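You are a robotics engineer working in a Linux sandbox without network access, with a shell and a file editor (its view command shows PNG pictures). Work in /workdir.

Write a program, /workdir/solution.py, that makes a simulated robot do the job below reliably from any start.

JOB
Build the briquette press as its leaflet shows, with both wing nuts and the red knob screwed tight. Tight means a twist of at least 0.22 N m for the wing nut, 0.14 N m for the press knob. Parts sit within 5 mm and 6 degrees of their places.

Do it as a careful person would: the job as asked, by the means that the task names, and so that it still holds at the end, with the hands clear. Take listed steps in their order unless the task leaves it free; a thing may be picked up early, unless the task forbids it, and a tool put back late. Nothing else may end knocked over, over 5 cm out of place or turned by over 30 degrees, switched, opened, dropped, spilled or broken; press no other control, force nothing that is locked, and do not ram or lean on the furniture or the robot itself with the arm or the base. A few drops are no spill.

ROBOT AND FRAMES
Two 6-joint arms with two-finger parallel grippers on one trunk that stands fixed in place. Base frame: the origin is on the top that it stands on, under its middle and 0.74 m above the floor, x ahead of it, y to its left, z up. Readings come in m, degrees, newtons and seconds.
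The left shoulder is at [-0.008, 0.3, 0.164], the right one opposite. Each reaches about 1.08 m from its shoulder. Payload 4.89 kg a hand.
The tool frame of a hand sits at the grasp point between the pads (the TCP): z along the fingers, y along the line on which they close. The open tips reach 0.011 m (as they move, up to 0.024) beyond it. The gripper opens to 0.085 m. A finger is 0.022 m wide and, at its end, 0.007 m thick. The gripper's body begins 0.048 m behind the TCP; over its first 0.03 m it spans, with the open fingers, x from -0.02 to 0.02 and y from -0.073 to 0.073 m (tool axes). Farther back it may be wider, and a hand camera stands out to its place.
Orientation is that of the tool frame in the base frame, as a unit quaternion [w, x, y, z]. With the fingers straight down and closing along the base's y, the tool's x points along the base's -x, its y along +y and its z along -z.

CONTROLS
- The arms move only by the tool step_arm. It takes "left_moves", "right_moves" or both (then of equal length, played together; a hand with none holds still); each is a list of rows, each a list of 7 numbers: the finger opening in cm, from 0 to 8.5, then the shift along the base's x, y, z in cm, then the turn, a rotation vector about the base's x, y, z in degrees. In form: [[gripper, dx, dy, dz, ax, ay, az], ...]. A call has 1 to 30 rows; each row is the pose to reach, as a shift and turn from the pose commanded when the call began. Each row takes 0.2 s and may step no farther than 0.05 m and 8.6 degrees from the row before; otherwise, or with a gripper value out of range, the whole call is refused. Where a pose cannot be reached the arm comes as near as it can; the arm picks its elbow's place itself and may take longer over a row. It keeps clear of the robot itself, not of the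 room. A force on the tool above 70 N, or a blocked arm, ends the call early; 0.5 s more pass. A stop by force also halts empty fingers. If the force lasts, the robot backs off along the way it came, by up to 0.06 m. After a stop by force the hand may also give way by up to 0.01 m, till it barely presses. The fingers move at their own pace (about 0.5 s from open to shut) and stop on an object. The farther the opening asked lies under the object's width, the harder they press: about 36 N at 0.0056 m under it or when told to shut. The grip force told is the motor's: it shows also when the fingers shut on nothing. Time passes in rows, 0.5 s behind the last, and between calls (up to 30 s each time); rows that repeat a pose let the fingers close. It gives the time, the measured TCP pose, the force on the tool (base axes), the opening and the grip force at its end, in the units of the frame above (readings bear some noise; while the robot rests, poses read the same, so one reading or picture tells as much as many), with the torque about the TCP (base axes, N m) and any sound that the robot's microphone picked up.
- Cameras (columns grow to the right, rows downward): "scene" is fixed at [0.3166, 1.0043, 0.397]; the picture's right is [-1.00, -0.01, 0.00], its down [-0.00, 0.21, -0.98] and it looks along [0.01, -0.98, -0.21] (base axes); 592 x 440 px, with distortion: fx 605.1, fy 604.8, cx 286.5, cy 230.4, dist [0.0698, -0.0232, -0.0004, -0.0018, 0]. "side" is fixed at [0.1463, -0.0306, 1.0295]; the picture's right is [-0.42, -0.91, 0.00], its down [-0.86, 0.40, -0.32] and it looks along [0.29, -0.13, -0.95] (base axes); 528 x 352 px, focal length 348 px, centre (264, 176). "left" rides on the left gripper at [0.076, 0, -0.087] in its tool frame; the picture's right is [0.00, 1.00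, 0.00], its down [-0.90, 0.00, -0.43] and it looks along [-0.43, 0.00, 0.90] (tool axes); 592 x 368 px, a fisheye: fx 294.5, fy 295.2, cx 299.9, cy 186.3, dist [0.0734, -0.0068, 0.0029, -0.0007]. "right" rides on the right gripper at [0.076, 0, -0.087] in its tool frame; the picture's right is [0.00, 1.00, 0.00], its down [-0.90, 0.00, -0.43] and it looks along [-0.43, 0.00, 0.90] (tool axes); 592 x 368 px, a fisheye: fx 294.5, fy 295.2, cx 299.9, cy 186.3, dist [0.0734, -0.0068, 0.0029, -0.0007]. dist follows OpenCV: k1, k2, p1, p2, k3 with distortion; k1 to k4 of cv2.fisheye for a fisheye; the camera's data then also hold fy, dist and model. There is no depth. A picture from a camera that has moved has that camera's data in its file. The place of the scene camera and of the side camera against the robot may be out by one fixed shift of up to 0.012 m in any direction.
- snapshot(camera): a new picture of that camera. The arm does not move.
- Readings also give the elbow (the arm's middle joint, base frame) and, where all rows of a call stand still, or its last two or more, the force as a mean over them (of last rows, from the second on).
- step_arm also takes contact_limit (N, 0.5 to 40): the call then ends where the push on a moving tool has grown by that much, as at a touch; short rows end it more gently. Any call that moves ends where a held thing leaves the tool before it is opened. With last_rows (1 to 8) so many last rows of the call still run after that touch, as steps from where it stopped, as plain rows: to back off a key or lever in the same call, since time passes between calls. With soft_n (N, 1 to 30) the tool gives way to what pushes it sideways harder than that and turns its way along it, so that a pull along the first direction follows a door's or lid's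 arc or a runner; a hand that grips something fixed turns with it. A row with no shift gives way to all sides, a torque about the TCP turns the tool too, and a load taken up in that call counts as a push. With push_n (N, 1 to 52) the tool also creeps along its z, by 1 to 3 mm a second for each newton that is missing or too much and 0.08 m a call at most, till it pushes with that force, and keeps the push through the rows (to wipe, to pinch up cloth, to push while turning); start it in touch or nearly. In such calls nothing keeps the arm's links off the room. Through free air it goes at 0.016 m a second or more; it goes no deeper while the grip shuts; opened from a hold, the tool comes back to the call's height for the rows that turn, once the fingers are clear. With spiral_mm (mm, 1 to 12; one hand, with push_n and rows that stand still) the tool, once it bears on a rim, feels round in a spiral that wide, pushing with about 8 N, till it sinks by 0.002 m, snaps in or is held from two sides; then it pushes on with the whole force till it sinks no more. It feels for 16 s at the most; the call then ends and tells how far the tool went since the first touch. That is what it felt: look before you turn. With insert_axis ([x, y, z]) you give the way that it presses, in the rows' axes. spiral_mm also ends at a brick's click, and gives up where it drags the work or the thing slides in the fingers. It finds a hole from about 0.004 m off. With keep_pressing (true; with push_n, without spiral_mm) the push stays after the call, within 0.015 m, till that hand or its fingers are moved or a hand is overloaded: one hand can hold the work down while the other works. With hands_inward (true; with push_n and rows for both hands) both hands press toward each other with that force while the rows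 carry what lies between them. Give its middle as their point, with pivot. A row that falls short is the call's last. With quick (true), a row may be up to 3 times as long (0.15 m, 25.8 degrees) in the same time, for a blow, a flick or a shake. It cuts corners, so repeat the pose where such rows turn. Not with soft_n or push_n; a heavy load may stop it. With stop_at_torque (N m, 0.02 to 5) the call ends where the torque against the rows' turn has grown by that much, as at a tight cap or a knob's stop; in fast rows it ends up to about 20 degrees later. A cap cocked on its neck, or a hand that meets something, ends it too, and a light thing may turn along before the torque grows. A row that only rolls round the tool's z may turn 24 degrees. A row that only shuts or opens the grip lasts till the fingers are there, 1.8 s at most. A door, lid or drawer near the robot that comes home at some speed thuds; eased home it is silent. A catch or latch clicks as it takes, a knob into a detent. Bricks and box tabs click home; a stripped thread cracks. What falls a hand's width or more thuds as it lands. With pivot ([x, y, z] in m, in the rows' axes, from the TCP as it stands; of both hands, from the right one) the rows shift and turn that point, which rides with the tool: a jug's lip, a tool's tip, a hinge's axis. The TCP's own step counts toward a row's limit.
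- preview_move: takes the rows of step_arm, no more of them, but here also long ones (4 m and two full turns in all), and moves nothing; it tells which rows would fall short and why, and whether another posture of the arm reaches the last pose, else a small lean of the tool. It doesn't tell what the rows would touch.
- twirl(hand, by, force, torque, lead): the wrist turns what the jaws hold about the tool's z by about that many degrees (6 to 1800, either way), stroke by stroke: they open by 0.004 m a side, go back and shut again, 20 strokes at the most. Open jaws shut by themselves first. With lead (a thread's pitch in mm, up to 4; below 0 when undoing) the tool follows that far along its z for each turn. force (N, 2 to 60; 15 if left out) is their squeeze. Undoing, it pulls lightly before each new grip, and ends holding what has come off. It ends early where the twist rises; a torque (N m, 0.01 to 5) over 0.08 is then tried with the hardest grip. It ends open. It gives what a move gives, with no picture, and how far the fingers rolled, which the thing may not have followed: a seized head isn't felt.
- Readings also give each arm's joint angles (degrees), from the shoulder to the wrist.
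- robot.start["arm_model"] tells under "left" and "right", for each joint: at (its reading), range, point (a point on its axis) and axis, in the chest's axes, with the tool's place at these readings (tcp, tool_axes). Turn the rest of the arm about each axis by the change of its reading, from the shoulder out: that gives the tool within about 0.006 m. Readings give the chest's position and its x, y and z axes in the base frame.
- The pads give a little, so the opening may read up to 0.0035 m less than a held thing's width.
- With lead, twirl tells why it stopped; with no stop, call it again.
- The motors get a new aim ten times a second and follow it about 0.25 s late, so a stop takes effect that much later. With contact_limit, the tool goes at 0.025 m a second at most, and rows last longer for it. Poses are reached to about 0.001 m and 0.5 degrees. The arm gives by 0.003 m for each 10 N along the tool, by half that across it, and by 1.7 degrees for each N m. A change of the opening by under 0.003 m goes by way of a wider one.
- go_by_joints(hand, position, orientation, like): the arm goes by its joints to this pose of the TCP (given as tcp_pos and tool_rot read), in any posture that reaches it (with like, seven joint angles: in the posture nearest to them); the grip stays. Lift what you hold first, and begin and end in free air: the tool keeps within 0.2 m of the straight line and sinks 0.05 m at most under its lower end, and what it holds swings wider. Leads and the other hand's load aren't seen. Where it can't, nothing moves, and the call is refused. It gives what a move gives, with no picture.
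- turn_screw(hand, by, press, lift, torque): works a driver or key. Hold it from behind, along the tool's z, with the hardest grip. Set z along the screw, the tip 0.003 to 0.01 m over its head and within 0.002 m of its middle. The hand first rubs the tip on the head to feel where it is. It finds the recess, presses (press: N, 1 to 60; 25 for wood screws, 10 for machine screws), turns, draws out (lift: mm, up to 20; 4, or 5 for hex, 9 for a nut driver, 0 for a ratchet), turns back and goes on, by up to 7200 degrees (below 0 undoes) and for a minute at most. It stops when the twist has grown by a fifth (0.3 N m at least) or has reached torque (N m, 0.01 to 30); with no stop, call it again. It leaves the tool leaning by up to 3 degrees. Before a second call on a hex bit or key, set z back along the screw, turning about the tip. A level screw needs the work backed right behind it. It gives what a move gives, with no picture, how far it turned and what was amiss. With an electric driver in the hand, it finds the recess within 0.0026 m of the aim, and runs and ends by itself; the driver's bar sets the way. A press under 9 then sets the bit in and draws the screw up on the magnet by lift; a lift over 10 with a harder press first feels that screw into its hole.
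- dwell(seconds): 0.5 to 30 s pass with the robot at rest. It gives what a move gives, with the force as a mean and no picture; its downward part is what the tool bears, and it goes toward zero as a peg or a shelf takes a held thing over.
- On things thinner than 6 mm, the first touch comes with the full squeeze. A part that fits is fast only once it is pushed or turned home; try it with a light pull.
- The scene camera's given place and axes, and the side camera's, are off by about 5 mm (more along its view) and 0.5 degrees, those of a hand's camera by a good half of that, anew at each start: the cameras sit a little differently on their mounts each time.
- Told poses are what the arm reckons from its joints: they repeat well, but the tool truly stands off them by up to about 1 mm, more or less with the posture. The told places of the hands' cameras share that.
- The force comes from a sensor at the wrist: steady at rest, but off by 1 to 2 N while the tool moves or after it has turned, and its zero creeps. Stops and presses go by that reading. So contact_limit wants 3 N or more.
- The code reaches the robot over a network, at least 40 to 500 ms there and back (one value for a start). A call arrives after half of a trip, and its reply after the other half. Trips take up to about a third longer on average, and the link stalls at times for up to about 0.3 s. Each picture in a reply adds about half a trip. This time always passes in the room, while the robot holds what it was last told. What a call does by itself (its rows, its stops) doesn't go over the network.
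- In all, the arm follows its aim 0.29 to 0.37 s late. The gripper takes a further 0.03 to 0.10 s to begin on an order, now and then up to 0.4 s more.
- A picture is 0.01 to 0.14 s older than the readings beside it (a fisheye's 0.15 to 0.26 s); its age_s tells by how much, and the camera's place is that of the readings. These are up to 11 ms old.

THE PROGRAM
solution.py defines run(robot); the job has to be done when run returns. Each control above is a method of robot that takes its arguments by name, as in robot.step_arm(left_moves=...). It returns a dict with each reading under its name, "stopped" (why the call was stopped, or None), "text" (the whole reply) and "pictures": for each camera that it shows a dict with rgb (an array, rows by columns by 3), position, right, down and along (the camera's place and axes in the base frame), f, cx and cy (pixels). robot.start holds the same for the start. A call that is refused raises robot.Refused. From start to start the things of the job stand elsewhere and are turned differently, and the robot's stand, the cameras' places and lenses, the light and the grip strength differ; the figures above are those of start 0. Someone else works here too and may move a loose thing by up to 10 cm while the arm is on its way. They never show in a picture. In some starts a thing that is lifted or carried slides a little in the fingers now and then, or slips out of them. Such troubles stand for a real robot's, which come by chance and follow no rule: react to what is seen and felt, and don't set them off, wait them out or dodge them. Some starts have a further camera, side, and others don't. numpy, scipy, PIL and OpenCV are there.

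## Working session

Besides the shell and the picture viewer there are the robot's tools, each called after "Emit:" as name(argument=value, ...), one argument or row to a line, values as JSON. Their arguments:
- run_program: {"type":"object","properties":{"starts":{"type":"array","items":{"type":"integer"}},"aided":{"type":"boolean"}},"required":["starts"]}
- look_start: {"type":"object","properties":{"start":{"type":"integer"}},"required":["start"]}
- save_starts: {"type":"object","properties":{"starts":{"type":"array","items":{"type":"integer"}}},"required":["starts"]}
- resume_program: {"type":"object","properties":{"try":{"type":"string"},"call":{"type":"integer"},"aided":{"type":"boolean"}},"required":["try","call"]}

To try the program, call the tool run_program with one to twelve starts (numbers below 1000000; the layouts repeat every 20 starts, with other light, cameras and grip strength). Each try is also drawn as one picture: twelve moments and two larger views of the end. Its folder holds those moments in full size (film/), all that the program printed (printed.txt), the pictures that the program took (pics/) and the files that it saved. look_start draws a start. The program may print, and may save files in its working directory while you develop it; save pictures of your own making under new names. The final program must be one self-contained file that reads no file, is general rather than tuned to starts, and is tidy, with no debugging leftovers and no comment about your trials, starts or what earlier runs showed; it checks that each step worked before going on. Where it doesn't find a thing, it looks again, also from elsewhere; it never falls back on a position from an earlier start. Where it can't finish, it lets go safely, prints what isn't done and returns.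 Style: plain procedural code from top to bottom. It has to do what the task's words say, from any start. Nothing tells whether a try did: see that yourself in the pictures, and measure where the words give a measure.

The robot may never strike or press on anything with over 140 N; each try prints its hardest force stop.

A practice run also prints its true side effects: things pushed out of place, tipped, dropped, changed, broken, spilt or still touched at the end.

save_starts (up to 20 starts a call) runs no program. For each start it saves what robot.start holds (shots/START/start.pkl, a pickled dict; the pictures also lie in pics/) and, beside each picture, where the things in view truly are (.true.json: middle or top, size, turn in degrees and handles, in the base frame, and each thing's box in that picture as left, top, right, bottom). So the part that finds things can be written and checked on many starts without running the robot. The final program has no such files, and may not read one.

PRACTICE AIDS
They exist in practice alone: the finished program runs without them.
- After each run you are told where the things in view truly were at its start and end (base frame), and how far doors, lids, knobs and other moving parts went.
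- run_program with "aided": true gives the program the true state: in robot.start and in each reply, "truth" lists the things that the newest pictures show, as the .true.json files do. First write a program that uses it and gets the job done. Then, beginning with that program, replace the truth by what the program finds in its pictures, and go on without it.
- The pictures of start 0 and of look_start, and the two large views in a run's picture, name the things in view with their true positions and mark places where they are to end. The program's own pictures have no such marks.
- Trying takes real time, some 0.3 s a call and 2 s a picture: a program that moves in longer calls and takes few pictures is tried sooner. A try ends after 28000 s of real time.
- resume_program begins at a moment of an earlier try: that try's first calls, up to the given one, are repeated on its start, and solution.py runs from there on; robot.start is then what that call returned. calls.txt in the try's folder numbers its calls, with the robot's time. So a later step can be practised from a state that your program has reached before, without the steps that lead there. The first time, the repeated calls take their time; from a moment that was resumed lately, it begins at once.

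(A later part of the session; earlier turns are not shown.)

```bash
cd /workdir; cat src/5_moving.py
```

```text
# ---------------------------------------------------------------- moving

WIDE_OPEN = 0.085
# How far each arm swings aside while the other works.
PARKING_SWING = {"left": 40, "right": -150}


class Mishap(Exception):
    """A step did not work out; the text tells what was seen or felt."""


class Impasse(Mishap):
    """A step could not even be begun."""


def note(hand, reply):
    side = hand["side"]
    w, x, y, z = reply[f"{side}_tool_rot"]
    hand["tool"] = shift(*reply[f"{side}_tcp_pos"])
    hand["tool"][:3, :3] = Rotation.from_quat([x, y, z, w]).as_matrix()
    hand["width"] = np.clip(reply[f"{side}_width"], 0, WIDE_OPEN)
    hand["twist"] = reply[f"{side}_wrist_torque"][2]


def new_hands(robot):
    """The left and the right hand, each knowing the trunk and the other arm's parking place."""
    hands = []
    for side in ("left", "right"):
        model = robot.start["arm_model"][side]
        joints = np.add(model["point"], robot.start["chest position"])
        hands.append({"robot": robot, "side": side, "root": joints[0], "offset": (joints[5] - joints[0]) @ model["axis"][1],
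                      "opening": WIDE_OPEN, "mount": np.eye(4), "load": None, "parked": False, "no good": []})
    for hand, other in (hands, hands[::-1]):
        arm = posture(other, parking_way(other)[-1])
        hand.update(other=other, body=np.vstack([TRUNK, arm["near"], arm["far"]]) + [0, 0, 0, 0.005])
        note(hand, robot.start)
    return hands


def parking_way(hand):
    """Poses from high before the arm's root round to its parking place."""
    ahead = shift(*hand["root"] + [0.48, 0, 0.26]) @ DOWN
    swing = PARKING_SWING[hand["side"]]
    return [turn_about(hand["root"], angle * UP) @ ahead for angle in np.linspace(0, swing, 1 + abs(swing) // 20)]


def rows_for(hand, poses):
    return [[100 * hand["opening"], *100 * (pose[:3, 3] - hand["tool"][:3, 3]), *turn_between(hand["tool"], pose)]
            for pose in poses]


def play(hand, rows, **options):
    """Runs rows of step_arm and tells why they were stopped, if they were."""
    try:
        reply = hand["robot"].step_arm(**{f"{hand['side']}_moves": np.array(rows).tolist()}, **options)
    except hand["robot"].Refused as refusal:
        raise Mishap(f"a move was refused ({refusal})") from None
    note(hand, reply)
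    if hand["load"] and hand["opening"] == 0 and hand["width"] < hand["load"]["width"] - 0.005:
        raise Mishap("it left the fingers")
    return reply["stopped"]


def poses_through(hand, corners, stride, swing=8.0):
    starts = [hand["tool"], *corners]
    return [pose for start, end in zip(starts, corners) for pose in glide(hand, start, end, stride, swing)]


def in_reach(hand, tool):
    """Whether the arm can follow the way to this tool pose, coming down from above."""
    corners = [overhead(hand, hand["tool"]), overhead(hand, backed_off(tool)), backed_off(tool), tool]
    rows = np.array(rows_for(hand, poses_through(hand, corners, 0.2, 30)))
    for before, vector in zip(rows[:, 4:], rows[1:, 4:]):
        if norm(vector - before) > 180:
            vector *= 1 - 360 / norm(vector)
    return "every row is in reach" in hand["robot"].preview_move(**{f"{hand['side']}_moves": rows.tolist()})


def move(hand, *corners, stride=0.04):
    """Goes through the corners by straight lines and comes to rest at the last."""
    poses = poses_through(hand, corners, stride) + [corners[-1]]
    while poses:
        turned = [norm(turn_between(hand["tool"], pose)) for pose in poses[:30]]
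        count = next((index for index, angle in enumerate(turned) if index and angle > 170), 30)
        stopped = play(hand, rows_for(hand, poses[:count]))
        if stopped:
            raise Mishap(stopped)
        poses = poses[count:]
    if not np.allclose(hand["tool"][:3, 3], corners[-1][:3, 3], atol=0.008):
        hand["no good"].append(corners[-1])
        raise Mishap("the arm fell short")


def travel(hand, goal, things):
    """Goes to a tool pose: low and slowly with a load, and else high over everything."""
    if hand["load"]:
        move(hand, *route(hand, goal, things), stride=0.03)
    else:
        move(hand, overhead(hand, hand["tool"]), overhead(hand, goal), goal, stride=0.045)


def park(hand, things):
    if not hand["parked"]:
        travel(hand, parking_way(hand)[0], things)
        move(hand, *parking_way(hand)[1:], stride=0.045)
        hand["parked"] = True


def call_in(hand, things):
    """Makes this hand the one that works."""
    park(hand["other"], things)
    if hand["parked"]:
        move(hand, *parking_way(hand)[::-1], stride=0.045)
        hand["parked"] = False


def feel_down(hand, *corners, force=7):
    """Lowers the tool gently through the corners and tells how far above the last it came to a halt."""
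    poses = poses_through(hand, corners, 0.0049)
    while poses and not play(hand, rows_for(hand, poses[:30]), contact_limit=force):
        poses = poses[30:]
    return hand["tool"][2, 3] - corners[-1][2, 3]


def set_fingers(hand, opening):
    hand["opening"] = min(opening, WIDE_OPEN)
    play(hand, rows_for(hand, [hand["tool"]]))


def look(hand):
    picture = hand["robot"].snapshot(camera=hand["side"])["pictures"][hand["side"]]
    return make_view(picture, hand["mount"], hand_at(hand["tool"], hand["width"]))


# ---------------------------------------------------------------- looking round

# Where the hand looks over the bench from: x, y, z, yaw and tilt.
OUTLOOKS = [(0.38, -0.3, 0.25, -70, 10), (0.38, -0.34, 0.25, 0, 20), (0.46, -0.36, 0.25, 10, 0),
            (0.38, -0.34, 0.25, 85, 10), (0.38, -0.13, 0.26, 125, 10), (0.36, 0.04, 0.25, 75, 10),
            (0.3, 0.06, 0.25, 10, 15), (0.46, 0.09, 0.25, -10, 0), (0.38, 0.05, 0.25, -70, 10),
            (0.42, -0.13, 0.27, 0, 0)]


def look_from(hand, outlooks, things):
    hand["opening"] = WIDE_OPEN
    views = []
    for x, y, z, yaw, tilt in outlooks:
        travel(hand, shift(x, y, z) @ turn(z=yaw) @ turn(y=tilt) @ DOWN, things)
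        views.append(look(hand))
    return views


def outlooks_over(hand, point, rolls=(-120, 0, 120)):
    """Outlooks on a point from all round, one for each roll of the wrist, where the camera swings clear."""
    spots, body = AREA[66:167:4, ::4].reshape(-1, 2), hand["body"]
    spots = spots[(norm(spots[:, None] - body[:, :2], axis=2) - body[:, 3]).min(axis=1) > 0.125]
    spots = spots[abs(norm(spots - hand["root"][:2], axis=1) - 0.56) < 0.23]
    outlooks = []
    for roll in rolls:
        aim = point - 0.04 * turn(z=roll - roll_at(hand, shift(*point) @ DOWN))[:3, 0]
        x, y = spots[norm(spots - aim[:2], axis=1).argmin()]
        outlooks.append((x, y, 0.25, roll - roll_at(hand, shift(x, y) @ DOWN), 0))
    return outlooks


def assembly(things):
    """The base and what has been fitted to it."""
    return of_kind(things, "base") + [thing for thing in things if thing["seat"]]


def open_seats(things):
    return without(SEATS, *[thing["seat"] for thing in things])


def place_of(seat, things):
    return assembly(things)[0]["pose"] @ seat["pose"]


def missing(things):
    """How many parts of each kind are not known to be anywhere."""
    counts = {kind: count - len(of_kind(things, kind)) for kind, count in COUNTS.items()}
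    return {kind: count for kind, count in counts.items() if count}


def find_pins(views, things):
    """Finds the rack, and the missing pins that stand in it."""
    racks = of_kind(things, "rack")
    things[:] = without(things, *racks)
    if not any(pin_down(rack, views, things) and likeness(rack, views, things) > SURE for rack in racks):
        racks = find("rack", 1, views, things) or racks
    things += racks
    for rack, slot in product(racks, SLOTS):
        pin = new_thing("pin", rack["pose"] @ shift(slot * MM, 0, 0.005))
        if "pin" in missing(things) and not overlaps(pin, of_kind(things, "pin")) and pin_down(pin, views, things):
            things.append(pin)


def find_standing(views, things):
    """Adds the parts that are missing from the things and stand on the bench or their holders."""
    for kind, count in missing(things).items():
        if kind == "pin":
            find_pins(views, things)
        else:
            things += find(kind, count, views, things, (0.012, 0) if kind == "plate" else (0,))


def survey(hands):
    """Finds the things on the bench, and how each hand's camera sits on its mount."""
    left, right = hands
    left_views, views = look_from(left, OUTLOOKS[:4:-1], []), []
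    call_in(right, [])
    for higher in (0, 0.04):
        views += look_from(right, np.add(OUTLOOKS, [0, 0, higher, 300 * higher, 0]), [])
        landmarks = [[new_thing(kind, pose)] for kind, height in (("base", 0), ("plate", 0.012))
                     for pose in islice(candidates(kind, views, height, []), 1)]
        for view in views:
            view.update(camera=view["told"], levels={})
        fit(landmarks, views, [], reaches=(9, 7, 5, 3, 2, 1.5), camera_play=CAMERA_PLAY)
        things = [thing for thing, in landmarks if likeness(thing, views, []) > LIKELY] + find_shelf(views)
        things += [new_thing("rest", shift(z=-0.012) @ plate["pose"]) for plate in of_kind(things, "plate")]
        find_standing(views, things)
        if of_kind(things, "base") and of_kind(things, "shelf") and not missing(things):
            break
    for kind in ("base", "shelf"):
        if not of_kind(things, kind):
            raise Impasse(f"the {kind} is not in sight")
    marks = [thing for thing in things if thing["shape"]["colour"]]
    fit([[mark] for mark in marks], views, things, reaches=(3, 2, 1.5), camera_play=CAMERA_PLAY)
    fit([[dict(mark) for mark in marks]], left_views, [], reaches=(9, 7, 5, 3, 2, 1.5), camera_play=CAMERA_PLAY)
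    for hand, view in zip(hands, (left_views[0], views[0])):
        hand["mount"] = inv(view["told"]) @ view["camera"]
    return things + [find_clutter(views, things)]


def follow_base(views, things):
    """Brings the assembly to where the views show it; tells whether it is there or else hidden."""
    group = assembly(things)
    base, before = group[0], group[0]["pose"]
    marks = [base] + of_kind(group, "plate") + of_kind(group, "bar")
    in_view = [mark for mark in marks if times_seen(mark, views, things) > 0.2]
    if not in_view:
        return True
    fit([group], views, things, reaches=(5, 3, 2))
    if any(likeness(thing, views, things) > LIKELY for thing in in_view):
        return True
    mark = in_view[-1]
    for pose in islice(candidates(mark["kind"], views, mark["pose"][2, 3], things), 2):
        if pose[:3, 0] @ mark["pose"][:3, 0] < 0:
            pose = pose @ turn(z=180)
        move_all(group, pose @ inv(mark["pose"]))
        move_all(group, best_slide(mark, views, things))
        fit([group], views, things)
        if likeness(mark, views, things) > LIKELY:
            return True
    move_all(group, before @ inv(base["pose"]))
    return False


def follow_swaying(views, things):
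    """Corrects the fitted parts that have play in their seats."""
    for thing in assembly(things):
        if thing["kind"] in ("pin", "plunger", "bar"):
            fit([[thing]], views, things, STANDING if thing["kind"] == "bar" else SWAYING, reaches=(6, 4, 3, 2))


def find_in_seat(seat, views, things, heights=(0,)):
    """The part that shows at one of these heights over a seat, as a list."""
    kind, place, found = seat["kind"], place_of(seat, things), []
    for height, spin in product(heights, range(0, 180, 20) if kind == "nut" else [0]):
        part = new_thing(kind, shift(z=height) @ place @ turn(z=spin))
        fit([[part]], views, things, SWAYING if kind in ("pin", "plunger") else STANDING, (6, 4, 3, 2))
        if norm((part["pose"] - place)[:2, 3]) < 0.005 and likeness(part, views, things) > LIKELY:
            found.append(part)
    return sorted(found, key=lambda part: -likeness(part, views, things, enough_colour=1))[:1]


def forget_moved(views, things):
    """Forgets the loose parts that ought to show in the views and do not."""
    for part in loose(things, *COUNTS):
        close = [view for view in views if norm(middle_of(part) - view["camera"][:3, 3]) < 0.42]
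        if times_seen(part, close, things) > 0.8 and likeness(part, close, things) < UNLIKELY:
            things[:] = without(things, part)


def take_stock(views, things):
    """Corrects the loose parts that the views show, forgets those that are gone and seeks them anew.
    Gives those that turn up elsewhere than in the rack or a seat."""
    follow_base(views, things)
    follow_swaying(views, things)
    for part in loose(things, *COUNTS):
        if times_seen(part, views, things) > 0.8 and not pin_down(part, views, things):
            things[:] = without(things, part)
    if "pin" in missing(things):
        find_pins(views, things)
    for seat in of_kind(open_seats(things), open_seats(things)[0]["kind"]):
        if seat["kind"] in missing(things):
            heights = np.linspace(0, THREAD_LENGTH, 4 if seat["kind"] in TWISTS else 1)
            things += [part for part in find_in_seat(seat, views, things, heights)
                       if not overlaps(part, loose(things, seat["kind"]))]
    known = list(things)
    for kind, count in missing(things).items():
        for _ in range(count):
            things += find_fallen(kind, views, things)
    return without(things, *known)


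def search(hand, things, point):
    """Looks round a point and then, while any part is missing, over the whole bench.
    A part that turns up counts as found once a closer look finds it too."""
    call_in(hand, things)
    views = []
    for outlooks in (outlooks_over(hand, point), OUTLOOKS):
        views += look_from(hand, outlooks, things)
        for part in take_stock(views, things):
            things[:] = without(things, part)
            closer = look_from(hand, outlooks_over(hand, middle_of(part), (140, 50, -50, -140)), things)
            things += find_fallen(part["kind"], closer, things, middle_of(part), 0.08)
        if not missing(things):
            return
```

```bash
cd /workdir; cat src/6_handling.py src/7_job.py; cat tail.py inject.py
```

```text
# ---------------------------------------------------------------- handling parts

# In the jaws a part can slide along the pads and swing between them: play in the tool's axes.
IN_JAWS = np.array([0.001, 0.0003, 0.001, 0, 0.5, 0])
# How far above its seat the hand stops lowering a part: a disc is let go before the pin meets the palm.
STOP_SHORT = {"disc": 0.009, "nut": THREAD_LENGTH, "knob": THREAD_LENGTH}


def hover_over(tool, part):
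    """The pose above a grasp from which the part is looked at."""
    fingertips = skin_of(hand_at(backed_off(tool), 0.04))[:, 2].min()
    return shift(z=max(skin_of(part)[:, 2].max() + 0.03, 0.09, fingertips) - fingertips) @ backed_off(tool)


def reach_for(plan, opening, things):
    """Looks at the part once more and comes up to it; gives the tool's pose at the part, if there is still room."""
    hand, part = plan["hand"], plan["part"]
    on_part, hand["opening"] = inv(part["pose"]) @ plan["tool"], opening
    travel(hand, hover_over(plan["tool"], part), things)
    view, count = look(hand), len(things)
    if not pin_down(part, [view], things):
        things[:] = without(things, part)
    forget_moved([view], things)
    if len(things) < count:
        raise Mishap("a part is not where it was seen before")
    tool = part["pose"] @ on_part
    if room_on_way(hand, tool, opening, without(things, part)) < 0:
        return None
    move(hand, raised_to(backed_off(tool), hand["tool"][2, 3] - 0.01))
    return tool


def take_hold(plan, things):
    """Grips the part; tells whether the plan still held good."""
    hand, part = plan["hand"], plan["part"]
    tool = reach_for(plan, plan["width"] + FINGER_SLACK, things)
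    if tool is None:
        return False
    things[:] = without(things, part)
    if feel_down(hand, backed_off(tool), tool, force=5) > 0.003:
        hand["no good"].append(tool)
        raise Mishap("the fingers met something on the way down")
    sunk = (inv(tool) @ hand["tool"])[:3, 3]
    set_fingers(hand, 0)
    if abs(hand["width"] - plan["width"]) > 0.004:
        raise Mishap("the fingers did not close on it")
    hand["load"] = {"part": part, "grasp": plan["grasp"] @ shift(sunk[0], 0, sunk[2]), "knocks": 0,
                    "width": hand["width"], "taken from": tool @ inv(plan["grasp"])}
    return True


def drag(plan, things):
    """Draws the part along the bench under the fingertips; tells whether the plan still held good."""
    hand, part = plan["hand"], plan["part"]
    way = plan["goal"] @ inv(part["pose"])
    tool = reach_for(plan, 0, things)
    if tool is None:
        return False
    things[:] = without(things, part)
    if feel_down(hand, backed_off(tool), tool, shift(z=-0.006) @ tool, force=4) > 0.014:
        hand["no good"].append(tool)
        raise Mishap("the fingers met something on the way down")
    play(hand, rows_for(hand, poses_through(hand, [way @ hand["tool"]], 0.005)), push_n=5)
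    move(hand, backed_off(hand["tool"]), stride=0.01)
    return True


def lift_clear(hand, things):
    """Draws the held part out from under the shelf or out of its rack."""
    part, tool = hand["load"]["part"], hand["tool"]
    skin = np.vstack([skin_of(part), skin_of(hand_at(tool, hand["width"]))])
    beneath = skin[skin[:, 2] < 0.06, 0].max(initial=0) + 0.008 - shelf_edge(things)
    if beneath > 0 and skin_of(part)[:, 2].max() < 0.048:
        move(hand, shift(z=0.004) @ tool, shift(-beneath, 0, 0.004) @ tool, stride=0.008)
    if part["kind"] == "pin":
        move(hand, shift(z=0.045) @ hand["tool"], stride=0.015)


def doubt_of(part, motions):
    """How unlikely each motion of a held part is: it slides up or down more readily than aside."""
    skin = skin_of(part)[::7]
    moved = skin @ motions[:, :3, :3].transpose(0, 2, 1) + motions[:, None, :3, 3] - skin
    return (np.interp(abs(moved[..., 2]).mean(axis=1), [0, 0.0015, SLIDE], [0, 0.07, 0.12])
            + np.interp(norm(moved[..., :2], axis=2).mean(axis=1), [0, 0.0015, 0.0025, SLIDE], [0, 0.05, 0.2, 0.25]))


def check_load(hand, view, things):
    """Sees how the held part sits in the fingers, mostly by its ends and rims, which show a slide."""
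    load = hand["load"]
    part = load["part"]
    part["pose"] = hand["tool"] @ inv(load["grasp"])
    rated = []
    for drop in np.linspace(0, SLIDE - 0.006, 3):
        lower = {**part, "pose": shift(z=-drop) @ part["pose"]}
        motions = slides(lower, 0.009, 7, hand["tool"] @ turn(x=90))
        doubts = doubt_of(part, motions @ shift(z=-drop)) / (1 + load["knocks"] / 2)
        for index in {doubts.argmin(), (edge_shares(lower, [view], things, motions, 0.3) - doubts).argmax()}:
            guess = {**part, "pose": motions[index] @ lower["pose"]}
            fit([[guess]], [view], things, IN_JAWS, axes=hand["tool"])
            rated.append((edge_share(guess, [view], things, 0.3) - doubts[index], guess["pose"]))
    part["pose"] = max(rated, key=lambda entry: entry[0])[1]
    load["grasp"] = inv(part["pose"]) @ hand["tool"]


def let_go(hand):
    """Opens the fingers and draws them clear of the part."""
    load, hand["load"] = hand["load"], None
    load["part"]["pose"] = hand["tool"] @ inv(load["grasp"])
    set_fingers(hand, max(hand["opening"], hand["width"] + FINGER_SLACK))
    move(hand, backed_off(hand["tool"], 0.039), hover_over(hand["tool"], load["part"]), stride=0.02)


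def set_down(hand, goal, things):
    """Puts the held part down in a pose."""
    load = hand["load"]
    travel(hand, shift(z=SLIDE + 0.03 * (load["part"]["kind"] == "pin")) @ goal @ load["grasp"], things)
    check_load(hand, look(hand), things)
    move(hand, raised_to(goal @ load["grasp"], hand["tool"][2, 3] - 0.005), stride=0.01)
    if feel_down(hand, shift(z=-0.003) @ goal @ load["grasp"], force=4) > 0.012:
        raise Mishap("it met something on the way down")
    let_go(hand)


def line_up(hand, seat, spin, things):
    """Carries the held part over its seat; gives the pose in which it will meet the assembly."""
    load = hand["load"]
    for aside in (0.075, 0) if seat["kind"] in ("plate", "bar") else (0,):
        above = raised_to(place_of(seat, things) @ turn(z=spin), seat["entry"] + SLIDE + 2 * MM)
        travel(hand, above @ shift(y=-aside * np.sign(above[0, 1])) @ load["grasp"], things)
        view = look(hand)
        check_load(hand, view, things)
        if not follow_base([view], things + [load["part"]]):
            raise Mishap("the base is not where it was seen before")
        follow_swaying([view], things + [load["part"]])
    entry = raised_to(place_of(seat, things) @ turn(z=spin), seat["entry"])
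    tips = [top_of(peg)[:2] for peg in of_kind(assembly(things), seat["onto"])
            if norm(top_of(peg) - entry[:3, 3]) < load["part"]["shape"]["skin"][:, 0].max()]
    if tips:
        entry[:2, 3] = np.mean(tips, axis=0)
    return entry


def lower_onto(hand, seat, spin, things):
    """Lowers the held part onto its seat; where it sticks, lifts it and feels for the way in."""
    load = hand["load"]
    near_enough = min(0.009, (seat["entry"] - seat["pose"][2, 3]) / 3 + MM)
    for attempt in range(5):
        entry = line_up(hand, seat, spin, things)
        home = shift(z=STOP_SHORT.get(seat["kind"], 0)) @ place_of(seat, things) @ turn(z=spin)
        if seat["kind"] == "knob":
            home[:2, 3] = entry[:2, 3]
        entry, home = entry @ load["grasp"], home @ load["grasp"]
        if norm((entry - hand["tool"])[:2, 3]) > 0.012 or norm(turn_between(hand["tool"], entry)) > 5:
            continue
        move(hand, shift(z=0.007) @ entry, stride=0.01)
        deepest = shift(z=0 if seat["kind"] == "disc" else -0.004) @ home
        on_pegs = [shift(z=-0.003) @ entry, raised_to(deepest, entry[2, 3] - 0.004)] if seat["onto"] else []
        feel_down(hand, *on_pegs, deepest)
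        if hand["tool"][2, 3] - home[2, 3] > near_enough and attempt and seat["kind"] not in TWISTS:
            play(hand, rows_for(hand, [hand["tool"]] * 2), push_n=8, spiral_mm=4, insert_axis=[0, 0, -1])
            feel_down(hand, shift(z=deepest[2, 3] - hand["tool"][2, 3]) @ hand["tool"])
        if start_thread(hand, things) if seat["kind"] in TWISTS else hand["tool"][2, 3] - home[2, 3] < near_enough:
            return
        move(hand, raised_to(hand["tool"], entry[2, 3] + 0.016), stride=0.01)
        load["knocks"] += 1
    raise Mishap("it does not go down onto its seat")


def check_seat(hand, seat, things):
    """Makes sure that the part shows in its seat, from where the hand is or else from above."""
    for outlooks in (None, outlooks_over(hand, hand["tool"][:3, 3])):
        views = look_from(hand, outlooks, things) if outlooks else [look(hand)]
        follow_base(views, things + [new_thing(seat["kind"], place_of(seat, things))])
        for part in find_in_seat(seat, views, things):
            things.append({**part, "seat": seat})
            follow_swaying(views, things)
            return
    raise Mishap("it does not show in its seat")


# ---------------------------------------------------------------- screwing

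CLEAR_OF_WINGS = 0.053


def roll_rows(hand, angle, sink=0.0, stride=22.5):
    """Rows that turn the hand about the vertical while it sinks."""
    count = int(np.ceil(abs(angle) / stride))
    return [[100 * hand["opening"], 0, 0, -100 * sink * share, 0, 0, angle * share]
            for share in np.arange(1, count + 1) / count]


def start_thread(hand, things):
    """Turns the held part onto its stud and tells whether it has caught: a nut then withstands
    a light tug, and the knob takes the bar along when it is raised a little."""
    play(hand, roll_rows(hand, -np.clip(roll_at(hand, hand["tool"]) + 110, 5, 270)), push_n=5)
    start, bars = hand["tool"], of_kind(assembly(things), "bar")
    if bars:
        follow_swaying([look(hand)], things)
        move(hand, shift(z=0.007) @ start, stride=0.003)
        stayed, risen = edge_shares(bars[0], [look(hand)], things, np.array([np.eye(4), hand["tool"] @ inv(start)]))
        caught = stayed < risen + 0.1
    else:
        tug = [start @ shift(0, step * MM, -0.4 * step * MM) for step in range(1, 9)]
        caught = play(hand, rows_for(hand, tug), contact_limit=4)
    move(hand, start, stride=0.003)
    return bool(caught)


def regrip(hand, back):
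    """Lets go, turns back by this angle and grips again; gives how far the free wrist's twist changed."""
    set_fingers(hand, CLEAR_OF_WINGS)
    before = hand["twist"]
    if back:
        play(hand, roll_rows(hand, back))
    change = abs(hand["twist"] - before)
    set_fingers(hand, 0)
    return change


def tighten(hand, twist):
    """Turns on in small steps while the part resists; tells whether the twist rose as far as asked."""
    regrip(hand, 180 if roll_at(hand, hand["tool"]) < -30 else 0)
    zero, felt = hand["twist"], [0]
    while len(felt) < (30 if felt[-1] > 0.13 else 8):
        play(hand, 2 * roll_rows(hand, -3))
        felt.append(hand["twist"] - zero)
        if min(felt[-2:]) >= twist:
            return True
    return False


def screw_down(hand, kind):
    """Runs the held part down its stud by half turns and tightens it."""
    first_height = hand["tool"][2, 3]
    for stroke in range(1, 24):
        drag = regrip(hand, 180) if roll_at(hand, hand["tool"]) < -15 else 0.3
        sink = hand["tool"][2, 3] - first_height + min(stroke * PITCH / 2, THREAD_LENGTH - PITCH)
        rows = roll_rows(hand, -110 - roll_at(hand, hand["tool"]), sink, stride=18 if stroke < 10 else 10)
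        if play(hand, rows, stop_at_torque=drag + 0.12) and tighten(hand, TWISTS[kind]):
            return
    raise Mishap("it turns without getting tight")


# ---------------------------------------------------------------- the job

TRIES_PER_PART, IMPASSES_PER_PART = 18, 3


def parts_for(seat, things):
    parts = loose(things, seat["kind"])
    if not parts:
        raise Impasse("none is in sight")
    return parts


def plan_for(hands, seat, parts, things):
    return plan_fitting(hands, parts, shift(z=STOP_SHORT.get(seat["kind"], 0)) @ place_of(seat, things), things)


def within_reach(planner, things):
    """The first of a planner's plans that the robot says it can follow, with its hand called in."""
    for _ in range(12):
        plan = planner()
        if not plan:
            break
        hand = plan["hand"]
        call_in(hand, things)
        failed = [tool for tool in (plan["tool"], plan["goal"] @ plan["grasp"]) if not in_reach(hand, tool)]
        if not failed:
            return plan
        hand["no good"] += failed
    return None


def lay_out(hands, parts, things):
    """Brings one of these parts a step nearer to standing where there is room to grip it properly."""
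    plan = within_reach(lambda: plan_laying_out(hands, parts, things), things)
    if not plan:
        raise Impasse("there is no room to grip it")
    hand, part, gripped = plan["hand"], {**plan["part"], "pose": plan["goal"]}, plan["width"] > 0
    stood = tilt_of(plan["part"]["pose"]) < 3
    if not (take_hold(plan, things) if gripped else drag(plan, things)):
        return
    if gripped:
        lift_clear(hand, things)
        set_down(hand, plan["goal"], things)
    if gripped and stood:
        things.append(part)
    else:
        search(hands[1], things, middle_of(part))


def make_ready(hands, seat, things):
    """One try at laying the part for a seat where it can be gripped when its turn comes; tells whether it lies so."""
    parts = parts_for(seat, things)
    to_come = [new_thing(other["kind"], place_of(other, things))
               for other in open_seats(things) if other["entry"] < seat["entry"]]
    plan = plan_for(hands, seat, parts, things + to_come)
    if plan and tilt_of(plan["tool"] @ DOWN) < 5:
        return True
    lay_out(hands, parts, things)
    return False


def fit_part(hands, seat, things):
    """One try at fitting a part to its seat; tells whether it is in."""
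    kind, parts = seat["kind"], parts_for(seat, things)
    there = [part for part in parts
             if norm((part["pose"] - place_of(seat, things))[:3, 3]) < 0.01 and tilt_of(part["pose"]) < 8]
    if there and kind not in TWISTS:
        there[0]["seat"] = seat
        return True
    plan = within_reach(lambda: plan_for(hands, seat, there or parts, things), things)
    if not plan:
        lay_out(hands, parts, things)
        return False
    hand = plan["hand"]
    if not take_hold(plan, things):
        return False
    if not there:
        lift_clear(hand, things)
        lower_onto(hand, seat, yaw_of(inv(place_of(seat, things)) @ plan["goal"]), things)
    if kind in TWISTS:
        screw_down(hand, kind)
    let_go(hand)
    check_seat(hand, seat, things)
    return True


def free_hand(hand, things):
    """Puts back what the hand still holds, opens it and lifts it clear."""
    if hand["load"] and abs(hand["width"] - hand["load"]["width"]) < 0.005:
        try:
            set_down(hand, hand["load"]["taken from"], things)
        except Mishap as mishap:
            print(f"Trouble putting it back: {mishap}.")
    hand["load"] = None
    if hand["opening"] == 0:
        set_fingers(hand, hand["width"] + FINGER_SLACK)
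    clear = backed_off(hand["tool"])
    play(hand, rows_for(hand, poses_through(hand, [clear, overhead(hand, clear)], 0.02)))


def at_work(hands):
    return min(hands, key=lambda hand: hand["parked"])


def keep_trying(step, hands, seat, things):
    """Tries a step till it is done, looking round after each mishap; tells whether it got done."""
    impasses, trouble_at = 0, None
    for hand in hands:
        hand["no good"] = []
    for _ in range(TRIES_PER_PART):
        try:
            if trouble_at is not None:
                search(hands[1], things, trouble_at)
                trouble_at = None
            if step(hands, seat, things):
                return True
        except Mishap as mishap:
            print(f"Trouble with a {seat['kind']}: {mishap}.")
            trouble_at = at_work(hands)["tool"][:3, 3]
            free_hand(at_work(hands), things)
            impasses += isinstance(mishap, Impasse)
            if impasses == IMPASSES_PER_PART:
                break
    return False


def next_seat(things):
    """An open seat of the step that is due: the farthest from its parts, so that none is carried over another."""
    seats = of_kind(open_seats(things), open_seats(things)[0]["kind"])
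    parts = loose(things, seats[0]["kind"])
    return max(seats, key=lambda seat: sum(norm((place_of(seat, things) - part["pose"])[:2, 3]) for part in parts))


def build_press(hands, things):
    while open_seats(things):
        seat = next_seat(things)
        if seat["kind"] == "plate":
            # The press will soon stand in the way of the bar, and the bench now has room for it.
            keep_trying(make_ready, hands, of_kind(SEATS, "bar")[0], things)
        if not keep_trying(fit_part, hands, seat, things):
            return


def run(robot):
    hands, things = new_hands(robot), []
    try:
        things += survey(hands)
        build_press(hands, things)
        travel(at_work(hands), parking_way(at_work(hands))[0], things)
    except Mishap as mishap:
        print(f"Stopped: {mishap}.")
    if open_seats(things):
        print("Not fitted:", ", ".join(seat["kind"] for seat in open_seats(things)))
    else:
        print("The press is built, with both wing nuts and the knob tight.")


import pickle as _pk, time as _tm, traceback as _tb
np.set_printoptions(suppress=True, precision=1, linewidth=200)
_D = {"things": [], "pending": [], "n": 0, "log": [], "t": 0, "truth": [], "hand": None, "calls": []}
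_NAME={'base':'press base','pin':'core pin','disc':'ejector disc','pipe':'press pipe','plate':'guide plate','nut':'wing nut','plunger':'hollow plunger','bar':'press bar'}
def _p(*a): _D.setdefault("f", open("log.txt", "w") if "f" not in _D else None); print("[%d %.0f]" % (_D["n"], _D["t"]), *a, file=_D["f"], flush=True)
def _flush():
    h = _D["hand"]
    for n, v, rgb, meta in _D["pending"]:
        T = list(_D["things"]) + ([h["load"]["part"]] if h["load"] else [])
        _D["log"].append(dict(meta, n=n, things=[(t["kind"], t["pose"], next((i + 1 for i, s in enumerate(SEATS) if s is t["seat"]), 0)) for t in T if t["kind"] != "clutter"], load=bool(h["load"])))
    _D["pending"] = []
class _Robot:
    def __init__(s, r): s.r = r; s.start = r.start; s.Refused = r.Refused
    def __getattr__(s, k):
        def f(**kw):
            _flush()
            if _D["t"] > _D.get("limit", 2400) or _D["n"] > _D.get("calls_limit", 1100): raise RuntimeError("dev limit")
            try: r = getattr(s.r, k)(**kw)
            except s.Refused as e: _D["n"] += 1; _p("REFUSED", k, e); raise
            _D["n"] += 1; _D["t"] = r.get("clock", _D["t"]); _D["truth"] = r.get("truth", _D["truth"]); _D["last"] = r
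            _D["calls"].append((_D["n"], k, kw, {a: b for a, b in r.items() if a not in ("pictures", "text")}))
            odd = {a[-5:]: str(b).split(";")[0] for a, b in r.items() if ("reach" in a and "every" not in a) or "short" in a or a == "heard"}
            if odd or (r["stopped"] and "as much as was asked" not in r["stopped"]): _p("   !", k, (r["stopped"] or "").split(";")[0][:110], odd)
            return r
        return f
def _wrap(name, after=None, before=None):
    g = globals()[name]
    def f(*a, **k):
        b = before(*a, **k) if before else None
        r = g(*a, **k)
        try:
            if after: after(r, b, *a, **k)
        except Exception as e: _p('hook failed', name, repr(e))
        return r
    globals()[name] = f
def _d(A): return np.r_[A[:3, 3] * 1000, turn_between(np.eye(4), A)]
def _tr(t):
    c = [x for x in _D["truth"] if x["name"] == _NAME.get(t["kind"])]
    if not c: return ""
    x = min(c, key=lambda x: norm(np.array(x["centre"]) - middle_of(t)))
    return "truth-est %s tilt %s" % ((np.array(x["centre"]) - middle_of(t)) * 1000, x.get("tilt"))
def _look(v, b, hand):
    pic = _D["last"]["pictures"][hand["side"]]
    _D["hand"] = hand; _D["pending"].append((_D["n"], v, None, dict(pic={k: x for k, x in pic.items() if k != "rgb"}, tool=hand["tool"], width=hand["width"], mount=hand["mount"], truth=_D["truth"], grasp=hand["load"] and hand["load"]["grasp"])))
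_wrap("look", _look)
_wrap("build_press", None, lambda hand, T: _D.__setitem__("things", T))
def _sv(T, b, hand): _p("survey", len(T), _d(hand[0]["mount"]), _d(hand[1]["mount"]), [t["kind"] for t in T] if len(T) != 22 else "")
_wrap("survey", _sv)
_wrap("take_hold", lambda r, b, plan, T: _p("picked", r, "w %.1f" % (plan["hand"]["width"] * 1000)))
_wrap("reach_for", None, lambda plan, o, T: _p("PICK", plan["hand"]["side"][0], plan["part"]["kind"], (middle_of(plan["part"]) * 1000).round(), "tilt %.0f lean %.0f cost %.1f w %.0f" % (tilt_of(plan["part"]["pose"]), tilt_of(plan["tool"] @ DOWN), plan["cost"], plan["width"] * 1000), "->", (middle_of({**plan["part"], "pose": plan["goal"]}) * 1000).round(), "%.0f/%.0f" % (tilt_of(plan["goal"]), tilt_of(plan["goal"] @ plan["grasp"] @ DOWN))))
_wrap("find_fallen", lambda r, b, kind, V, T, *a: _p("  fallen", kind, len(V), "cpu %.0f" % (_tm.process_time() - b), *[x for t in r for x in ((middle_of(t) * 1000).round(), "tilt %.0f e %.0f lk %.2f" % (tilt_of(t["pose"]), t["evidence"], likeness(t, V, T)), _tr(t))]), lambda *a: _tm.process_time())
_wrap("pin_down", lambda r, b, t, V, T: len(V) == 1 and _p("  seen %.2f" % likeness(t, V, T), _d(inv(b) @ t["pose"]), _tr(t)), lambda t, V, T: t["pose"])
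_wrap("check_load", lambda r, b, hand, v, T: _p("  in hand %.2f" % likeness(hand["load"]["part"], [v], T), _d(shift(*-inv(b)[:3, 3]) @ inv(hand["load"]["grasp"]) @ b @ shift(*inv(b)[:3, 3])), _tr(hand["load"]["part"])), lambda hand, v, T: hand["load"]["grasp"])
_wrap("follow_base", lambda r, b, V, T: _p("  base", r, "%.2f" % likeness(assembly(T)[0], V, T), _d(inv(b) @ assembly(T)[0]["pose"])[[0, 1, 5]]), lambda V, T: assembly(T)[0]["pose"])
_wrap("feel_down", lambda r, b, hand, *a, **k: _p("  down %.1f" % (r * 1000), "stop" if _D["last"]["stopped"] else "", _D["last"][hand["side"] + "_force"]))
_wrap("find_in_seat", lambda r, b, seat, V, T, *a: _p("  seated", len(V), *([("%.2f" % likeness(r[0], V, T)), _d(inv(place_of(seat, T)) @ r[0]["pose"]), _tr(r[0])] if r else ["NO %.2f" % _D["lk"]])))
_wrap("forget_moved", lambda r, b, V, T: len(b) > len(T) and _p("  MOVED", [(t["kind"], middle_of(t) * 1000) for t in without(b, *T)]), lambda V, T: list(T))
_print = print
def print(*a, **k):
    _print(*a, **k)
    if "file" not in k: _p("SAY", *a)
_wrap("likeness", lambda r, *a, **k: _D.__setitem__("lk", r))
_wrap("tighten", lambda r, b, hand, *a: _p("  tighten", r, [c[3][hand["side"] + "_wrist_torque"][2] for c in _D["calls"][b:]], "z %.1f" % (hand["tool"][2, 3] * 1000)), lambda *a: len(_D["calls"]))
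_wrap("start_thread", lambda r, b, hand, T: _p("  thread", r, "%.1f" % ((hand["tool"][2, 3] - b) * 1000), (_D["es"][:2] * 100).round()), lambda hand, T: hand["tool"][2, 3])
_wrap("edge_shares", lambda r, *a, **k: _D.__setitem__("es", r))
_wrap("follow_swaying", lambda r, b, V, T: [_p("  bar", _d(inv(place_of(t["seat"], T)) @ t["pose"]), _tr(t)) for t in of_kind(assembly(T), "bar")])
_run = run
def run(robot):
    try: _run(_Robot(robot))
    except Exception: print(_tb.format_exc()[-400:])
    finally:
        _flush(); _pk.dump((_D["log"], _D["calls"]), open("log.pkl", "wb")); print("t", _D["t"], "calls", _D["n"], "cpu %.0f" % _tm.process_time())
_play = play
_D["dropped"] = []; _D["limit"] = 4500; _D["calls_limit"] = 1600
def play(hand, rows, **options):
    if "rng" not in _D: _D["rng"] = np.random.default_rng(int(hand["robot"].start["pictures"]["left"]["rgb"].sum()))
    load = hand["load"]
    if load and not options and len(rows) > 7 and "tossed" not in load and abs(rows[-1][3]) + abs(rows[-1][2]) > 2:
        load["tossed"] = True; kind = load["part"]["kind"]; key = (kind, len(open_seats(_D["things"])))
        if key not in _D["dropped"]:
            _D["dropped"].append(key)
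            if _D["rng"].random() < _CHANCE.get(kind, 0):
                k = int(_D["rng"].integers(1, 6) if kind == "pin" else _D["rng"].integers(5, 12)); rows = [list(r) for r in (rows + [rows[-1]] * 9)[:k + 3]]
                for r in rows[k:]: r[0] = min(8.5, 100 * hand["width"] + 1)
                rows += [[0] + rows[-1][1:]] * 3
                _p("INJECT", kind, "row", k, (hand["tool"][:3, 3] * 1000 + np.array(rows[k][1:4]) * 10))
    return _play(hand, rows, **options)
_CHANCE = {"pin": .25, "disc": .1, "pipe": .15, "plate": .5, "nut": .3, "plunger": .25, "bar": .3, "knob": .7}
```

```bash
cd /workdir; for s in 42 43; do echo == $s; grep -E "SAY|INJECT|fallen|PICK|!" runs/027_start$s/log.txt | tail -32 | cut -c1-170; done
```

```text
== 42
[203 437] PICK l disc [231. 163.   8.] tilt 0 lean 0 cost 8.2 w 36 -> [371. -46.  41.] 0/0
[208 449] INJECT disc row 10 [338.5   2.3 176.2]
[209 454]    ! step_arm  {'heard': 'thud'}
[209 454] SAY Trouble with a disc: it left the fingers.
[220 483]   fallen disc 3 cpu 8 [331.  11.  32.] tilt 0 e 56 lk 1.23 truth-est [-0.2  0.9 -0.1] tilt 0
[228 506]   fallen disc 4 cpu 8 [331.  11.  32.] tilt 0 e 80 lk 1.19 truth-est [-0.2  0.8 -0.4] tilt 0
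[230 506] PICK r disc [331.  11.  32.] tilt 0 lean 0 cost 10.4 w 36 -> [371. -47.  41.] 0/0
[244 537] PICK r pipe [498. -10.  38.] tilt 0 lean 0 cost 2.6 w 41 -> [ 376. -175.   61.] 0/0
[258 560] PICK r pipe [419. 125.  38.] tilt 0 lean 0 cost 2.9 w 41 -> [ 374. -111.   61.] 0/0
[272 585] PICK r pipe [353. 152.  38.] tilt 0 lean 0 cost 2.6 w 41 -> [371. -47.  61.] 0/0
[286 609] PICK r bar [ 513. -178.   16.] tilt 0 lean 10 cost 14.9 w 8 -> [ 456. -388.   16.] 0/10
[292 627] INJECT bar row 10 [ 476.2 -301.9   79.5]
[293 632] SAY Trouble with a bar: it left the fingers.
[301 650]   fallen bar 3 cpu 15 [ 486. -265.   15.] tilt 0 e 173 lk 1.08 truth-est [-0.5  0.3  0.5] tilt 0
[309 679]   fallen bar 4 cpu 20 [ 486. -265.   15.] tilt 0 e 265 lk 1.10 truth-est [-0.6  0.3  0.5] tilt 0
[311 679] PICK r bar [ 486. -265.   15.] tilt 0 lean 10 cost 11.8 w 8 -> [ 456. -388.   16.] 0/10
[324 728] PICK r plate [145. 140.   5.] tilt 0 lean 0 cost 4.3 w 58 -> [ 373. -110.   94.] 0/0
[343 770] PICK l nut [ 205. -314.   13.] tilt 0 lean 0 cost 8.9 w 18 -> [369.   3. 120.] 0/0
[403 906]    ! step_arm stopped in row 12 (left hand): the torque grew by the amount asked {}
[419 922] PICK l nut [ 261. -336.   13.] tilt 0 lean 0 cost 10.8 w 18 -> [ 377. -223.  120.] 0/0
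[424 933] INJECT nut row 9 [ 346.1 -253.6  176.1]
[425 938] SAY Trouble with a nut: it left the fingers.
[436 967]   fallen nut 3 cpu 9 [ 459. -239.    9.] tilt 90 e 30 lk 1.12 truth-est [-0.5  0.9  0.2] tilt 90
[444 993]   fallen nut 4 cpu 12 [ 459. -239.    9.] tilt 89 e 53 lk 1.15 truth-est [-0.3  1.2  0.2] tilt 90
[446 993] PICK r nut [ 459. -239.    9.] tilt 89 lean 0 cost 1.4 w 0 -> [ 483. -257.    9.] 89/0
[458 1047]   fallen nut 3 cpu 11 [ 482. -255.    9.] tilt 89 e 44 lk 1.19 truth-est [0.2 1.3 0.2] tilt 90
[466 1074]   fallen nut 4 cpu 14 [ 482. -255.    9.] tilt 91 e 51 lk 1.19 truth-est [0.  1.1 0.2] tilt 90
[466 1074] SAY Trouble with a nut: there is no room to grip it.
[473 1100] SAY Trouble with a nut: there is no room to grip it.
[481 1121] SAY Trouble with a nut: there is no room to grip it.
[483 1128] SAY Not fitted: nut, plunger, plunger, plunger, bar, knob
[483 1128] SAY t 1128.0 calls 483 cpu 244
== 43
[526 1330]    ! preview_move  {'short': "row 7, 8 (row 7: the arm would meet the robot's body"}
[528 1330]    ! preview_move  {'short': "row 7, 8 (row 7: the arm would meet the robot's body"}
[530 1330]    ! preview_move  {'short': "row 7, 8 (row 7: the arm would meet the robot's body"}
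[530 1330] SAY Trouble with a nut: there is no room to grip it.
[539 1408]    ! preview_move  {'short': "row 14 (row 14: the arm would meet the robot's body"}
[541 1408]    ! preview_move  {'short': "row 14 (row 14: the arm would meet the robot's body"}
[543 1408]    ! preview_move  {'short': "row 14 (row 14: the arm would meet the robot's body"}
[545 1408]    ! preview_move  {'short': "row 14 (row 14: the arm would meet the robot's body"}
[547 1408]    ! preview_move  {'short': "row 14 (row 14: the arm would meet the robot's body"}
[549 1408]    ! preview_move  {'short': "row 14 (row 14: the arm would meet the robot's body"}
[551 1408]    ! preview_move  {'short': "row 14 (row 14: the arm would meet the robot's body"}
[553 1408]    ! preview_move  {'short': "row 14 (row 14: the arm would meet the robot's body"}
[555 1408]    ! preview_move  {'short': "row 14 (row 14: the arm would meet the robot's body"}
[557 1408]    ! preview_move  {'short': "row 14 (row 14: the arm would meet the robot's body"}
[559 1408]    ! preview_move  {'short': "row 14 (row 14: the arm would meet the robot's body"}
[561 1408]    ! preview_move  {'short': "row 14 (row 14: the arm would meet the robot's body"}
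[561 1408] SAY Trouble with a nut: there is no room to grip it.
[571 1482]    ! preview_move  {'short': "row 14 (row 14: the arm would meet the robot's body"}
[573 1482]    ! preview_move  {'short': "row 14 (row 14: the arm would meet the robot's body"}
[575 1482]    ! preview_move  {'short': "row 14 (row 14: the arm would meet the robot's body"}
[577 1482]    ! preview_move  {'short': "row 14 (row 14: the arm would meet the robot's body"}
[579 1482]    ! preview_move  {'short': "row 14 (row 14: the arm would meet the robot's body"}
[581 1482]    ! preview_move  {'short': "row 14 (row 14: the arm would meet the robot's body"}
[583 1482]    ! preview_move  {'short': "row 14 (row 14: the arm would meet the robot's body"}
[585 1482]    ! preview_move  {'short': "row 14 (row 14: the arm would meet the robot's body"}
[587 1482]    ! preview_move  {'short': "row 14 (row 14: the arm would meet the robot's body"}
[589 1482]    ! preview_move  {'short': "row 14 (row 14: the arm would meet the robot's body"}
[591 1482]    ! preview_move  {'short': "row 14 (row 14: the arm would meet the robot's body"}
[593 1482]    ! preview_move  {'short': "row 14 (row 14: the arm would meet the robot's body"}
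[593 1482] SAY Trouble with a nut: there is no room to grip it.
[595 1541] SAY Not fitted: nut, plunger, plunger, plunger, bar, knob
[595 1541] SAY t 1541.1 calls 595 cpu 426
```

```bash
cd /workdir; cat t_replay.py show.py t_crop.py dev.py ed.py
```

```text
from t_plan import *
from t_tumble import setup
def chain(W,kind,steps=7):
    hand=new_hands(R);hand[0]['parked']=True;o=[];t0=time.process_time();seat=of_kind(open_seats(W),kind)[0]
    o.append(' '.join(f'{(middle_of(part)*1000).round()} t{tilt_of(part["pose"]):.0f}' for part in loose(W,kind)))
    for k in range(steps):
        p=plan_for(hand,seat,loose(W,kind),W)
        if p:o.append('FIT '+desc(p));break
        p=plan_laying_out(hand,loose(W,kind),W)
        if not p:o.append('STUCK');break
        part=p['part'];part['pose']=p['goal'];use(p);o.append(f'{part["kind"] if part["kind"]!=kind else "shift" if p["width"] else "drag"} {desc(p).split()[0]} w{p["width"]*1000:.0f}>{(middle_of(part)[:2]*1000).round()}t{tilt_of(part["pose"]):.0f}')
    else:o.append('LOOP')
    return 'cpu %.0f '%(time.process_time()-t0)+'|'.join(o)
def state(run,kind,ns):
    L,C=logged(run);V,T=setup(run,kind,ns,L,None);V=[logview(run,L[n])[0] for n in ns]
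    c=np.mean([L[n]['tool'][:3,3] for n in ns],axis=0)*[1,1,0]
    T=[t for t in T if t['kind']!=kind or t['seat']];return T+find_fallen(kind,V,T,c,.12),V
if __name__=='__main__':
    for a in sys.argv[1:]:
        run,kind,ns=a.split(':');W,V=state(run,kind,eval(ns));print(a,chain(W,kind),flush=True)
# show.py RUN [crop=x0,y0,x1,y1] [s=scale] [raw] n n n
from dev import *
run=sys.argv[1];L,C=logged(run);crop=None;s=1;raw=False;ns=[];cols=2
for a in sys.argv[2:]:
    if a.startswith('crop='):crop=eval(a[5:])
    elif a.startswith('s='):s=eval(a[2:])
    elif a.startswith('c='):cols=eval(a[2:])
    elif a=='raw':raw=True
    else:ns.append(int(a))
O=[]
for n in ns:
    v,T=logview(run,L[n]);im=draw(v,[] if raw else T,s)
    if crop: im=im[int(crop[1]*s):int(crop[3]*s),int(crop[0]*s):int(crop[2]*s)].copy()
    cv2.putText(im,str(n),(5,15),0,.5,(0,255,255));O.append(im)
sheet(O,min(cols,len(O)))
from dev import *
run=sys.argv[1];P=np.array(eval(sys.argv[2]));L,C=logged(run);o=[]
for n in map(int,sys.argv[3:]):
    v,T=logview(run,L[n]);x,y=project(v,P).astype(int);im=np.pad(v['rgb'],((80,80),(80,80),(0,0)))[max(y+10,0):y+150,max(x+10,0):x+150]
    o.append(cv2.resize(im[:,:,::-1],(330,330),interpolation=cv2.INTER_CUBIC))
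sheet(o,4,'v/'+run+'.png')
import glob,pickle,time,sys
for f in sorted(glob.glob('/workdir/src/[1-8]_*.py')): exec(compile(open(f).read(),f,'exec'))
np.set_printoptions(suppress=True,precision=2,linewidth=200)
from layouts import truth
NAME={'base':'press base','pin':'core pin','disc':'ejector disc','pipe':'press pipe','plate':'guide plate','nut':'wing nut','plunger':'hollow plunger','bar':'press bar'}
def toolpose(r,h):
    q=r[h+'_tool_rot'];T=shift(*r[h+'_tcp_pos']);T[:3,:3]=Rotation.from_quat([*q[1:],q[0]]).as_matrix();return T
def load(run):
    V=[]
    for t,h,r in pickle.load(open(f'runs/{run}/shots.pkl','rb')):
        v=make_view(r['pictures'][h],np.eye(4),hand_at(toolpose(r['state'],h),r['state'][h+'_width']));v['rgb']=r['pictures'][h]['rgb'];v['name']=h;V.append(v)
    return V
def draw(v,things,scale=2,hand=False):
    im=cv2.resize(v['rgb'][:,:,::-1],None,fx=scale,fy=scale,interpolation=cv2.INTER_CUBIC);im=(255*(im/255.)**.75).astype(np.uint8)
    for t in things:
        P=outline(t,v,without(things,t))[0]
        for x,y in (project(v,P)+.5)*scale-.5: cv2.circle(im,(int(round(x)),int(round(y))),1 if scale>2 else 0,(255,255,0),-1)
    if hand:
        for s in v['hand']['shape']['solids'][:7]:
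            for e in s['edges']:
                for x,y in (project(v,apply(v['hand']['pose'],e[0]))+.5)*scale-.5: cv2.circle(im,(int(round(x)),int(round(y))),1,(0,255,0),-1)
    return im[::-1,::-1].copy()
def sheet(L,n,f='v/a.png'):
    L=list(L)
    while len(L)%n:L.append(L[0]*0)
    cv2.imwrite(f,np.vstack([np.hstack(L[j:j+n]) for j in range(0,len(L),n)]))
from PIL import Image
def logged(run):
    L,C=pickle.load(open(f'runs/{run}/log.pkl','rb'))
    F=sorted(glob.glob(f'runs/{run}/pics/*.png'),key=lambda f:int(f.split('/')[-1].split('_')[0]))[-len(L):]
    for e,f in zip(L,F):e['file']=f
    return {e['n']:e for e in L},C
def logview(run,e):
    rgb=np.array(Image.open(e['file']).convert('RGB'))
    v=make_view(dict(e['pic'],rgb=rgb),e['mount'],hand_at(e['tool'],e['width']));v['rgb']=rgb
    T=[dict(new_thing(k,p),seat=SEATS[s-1] if s and k!="base" else None) for k,p,s in e['things']]
    return v,T
import glob
def sub(n,a,b):
    f=glob.glob(f'/workdir/src/{n}_*.py')[0] if isinstance(n,int) else n
    s=open(f).read();assert s.count(a)==1,(f,a,s.count(a));open(f,'w').write(s.replace(a,b))
def redef(n,name,new):
    import re
    f=glob.glob(f'/workdir/src/{n}_*.py')[0];s=open(f).read()
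    m=re.search(r'^def %s\(.*?(?=\n\n\n|\n\Z)'%name,s,re.S|re.M);assert m,name
    open(f,'w').write(s[:m.start()]+new.strip('\n')+s[m.end():] if new.strip() else s[:m.start()-3]+s[m.end():])
```

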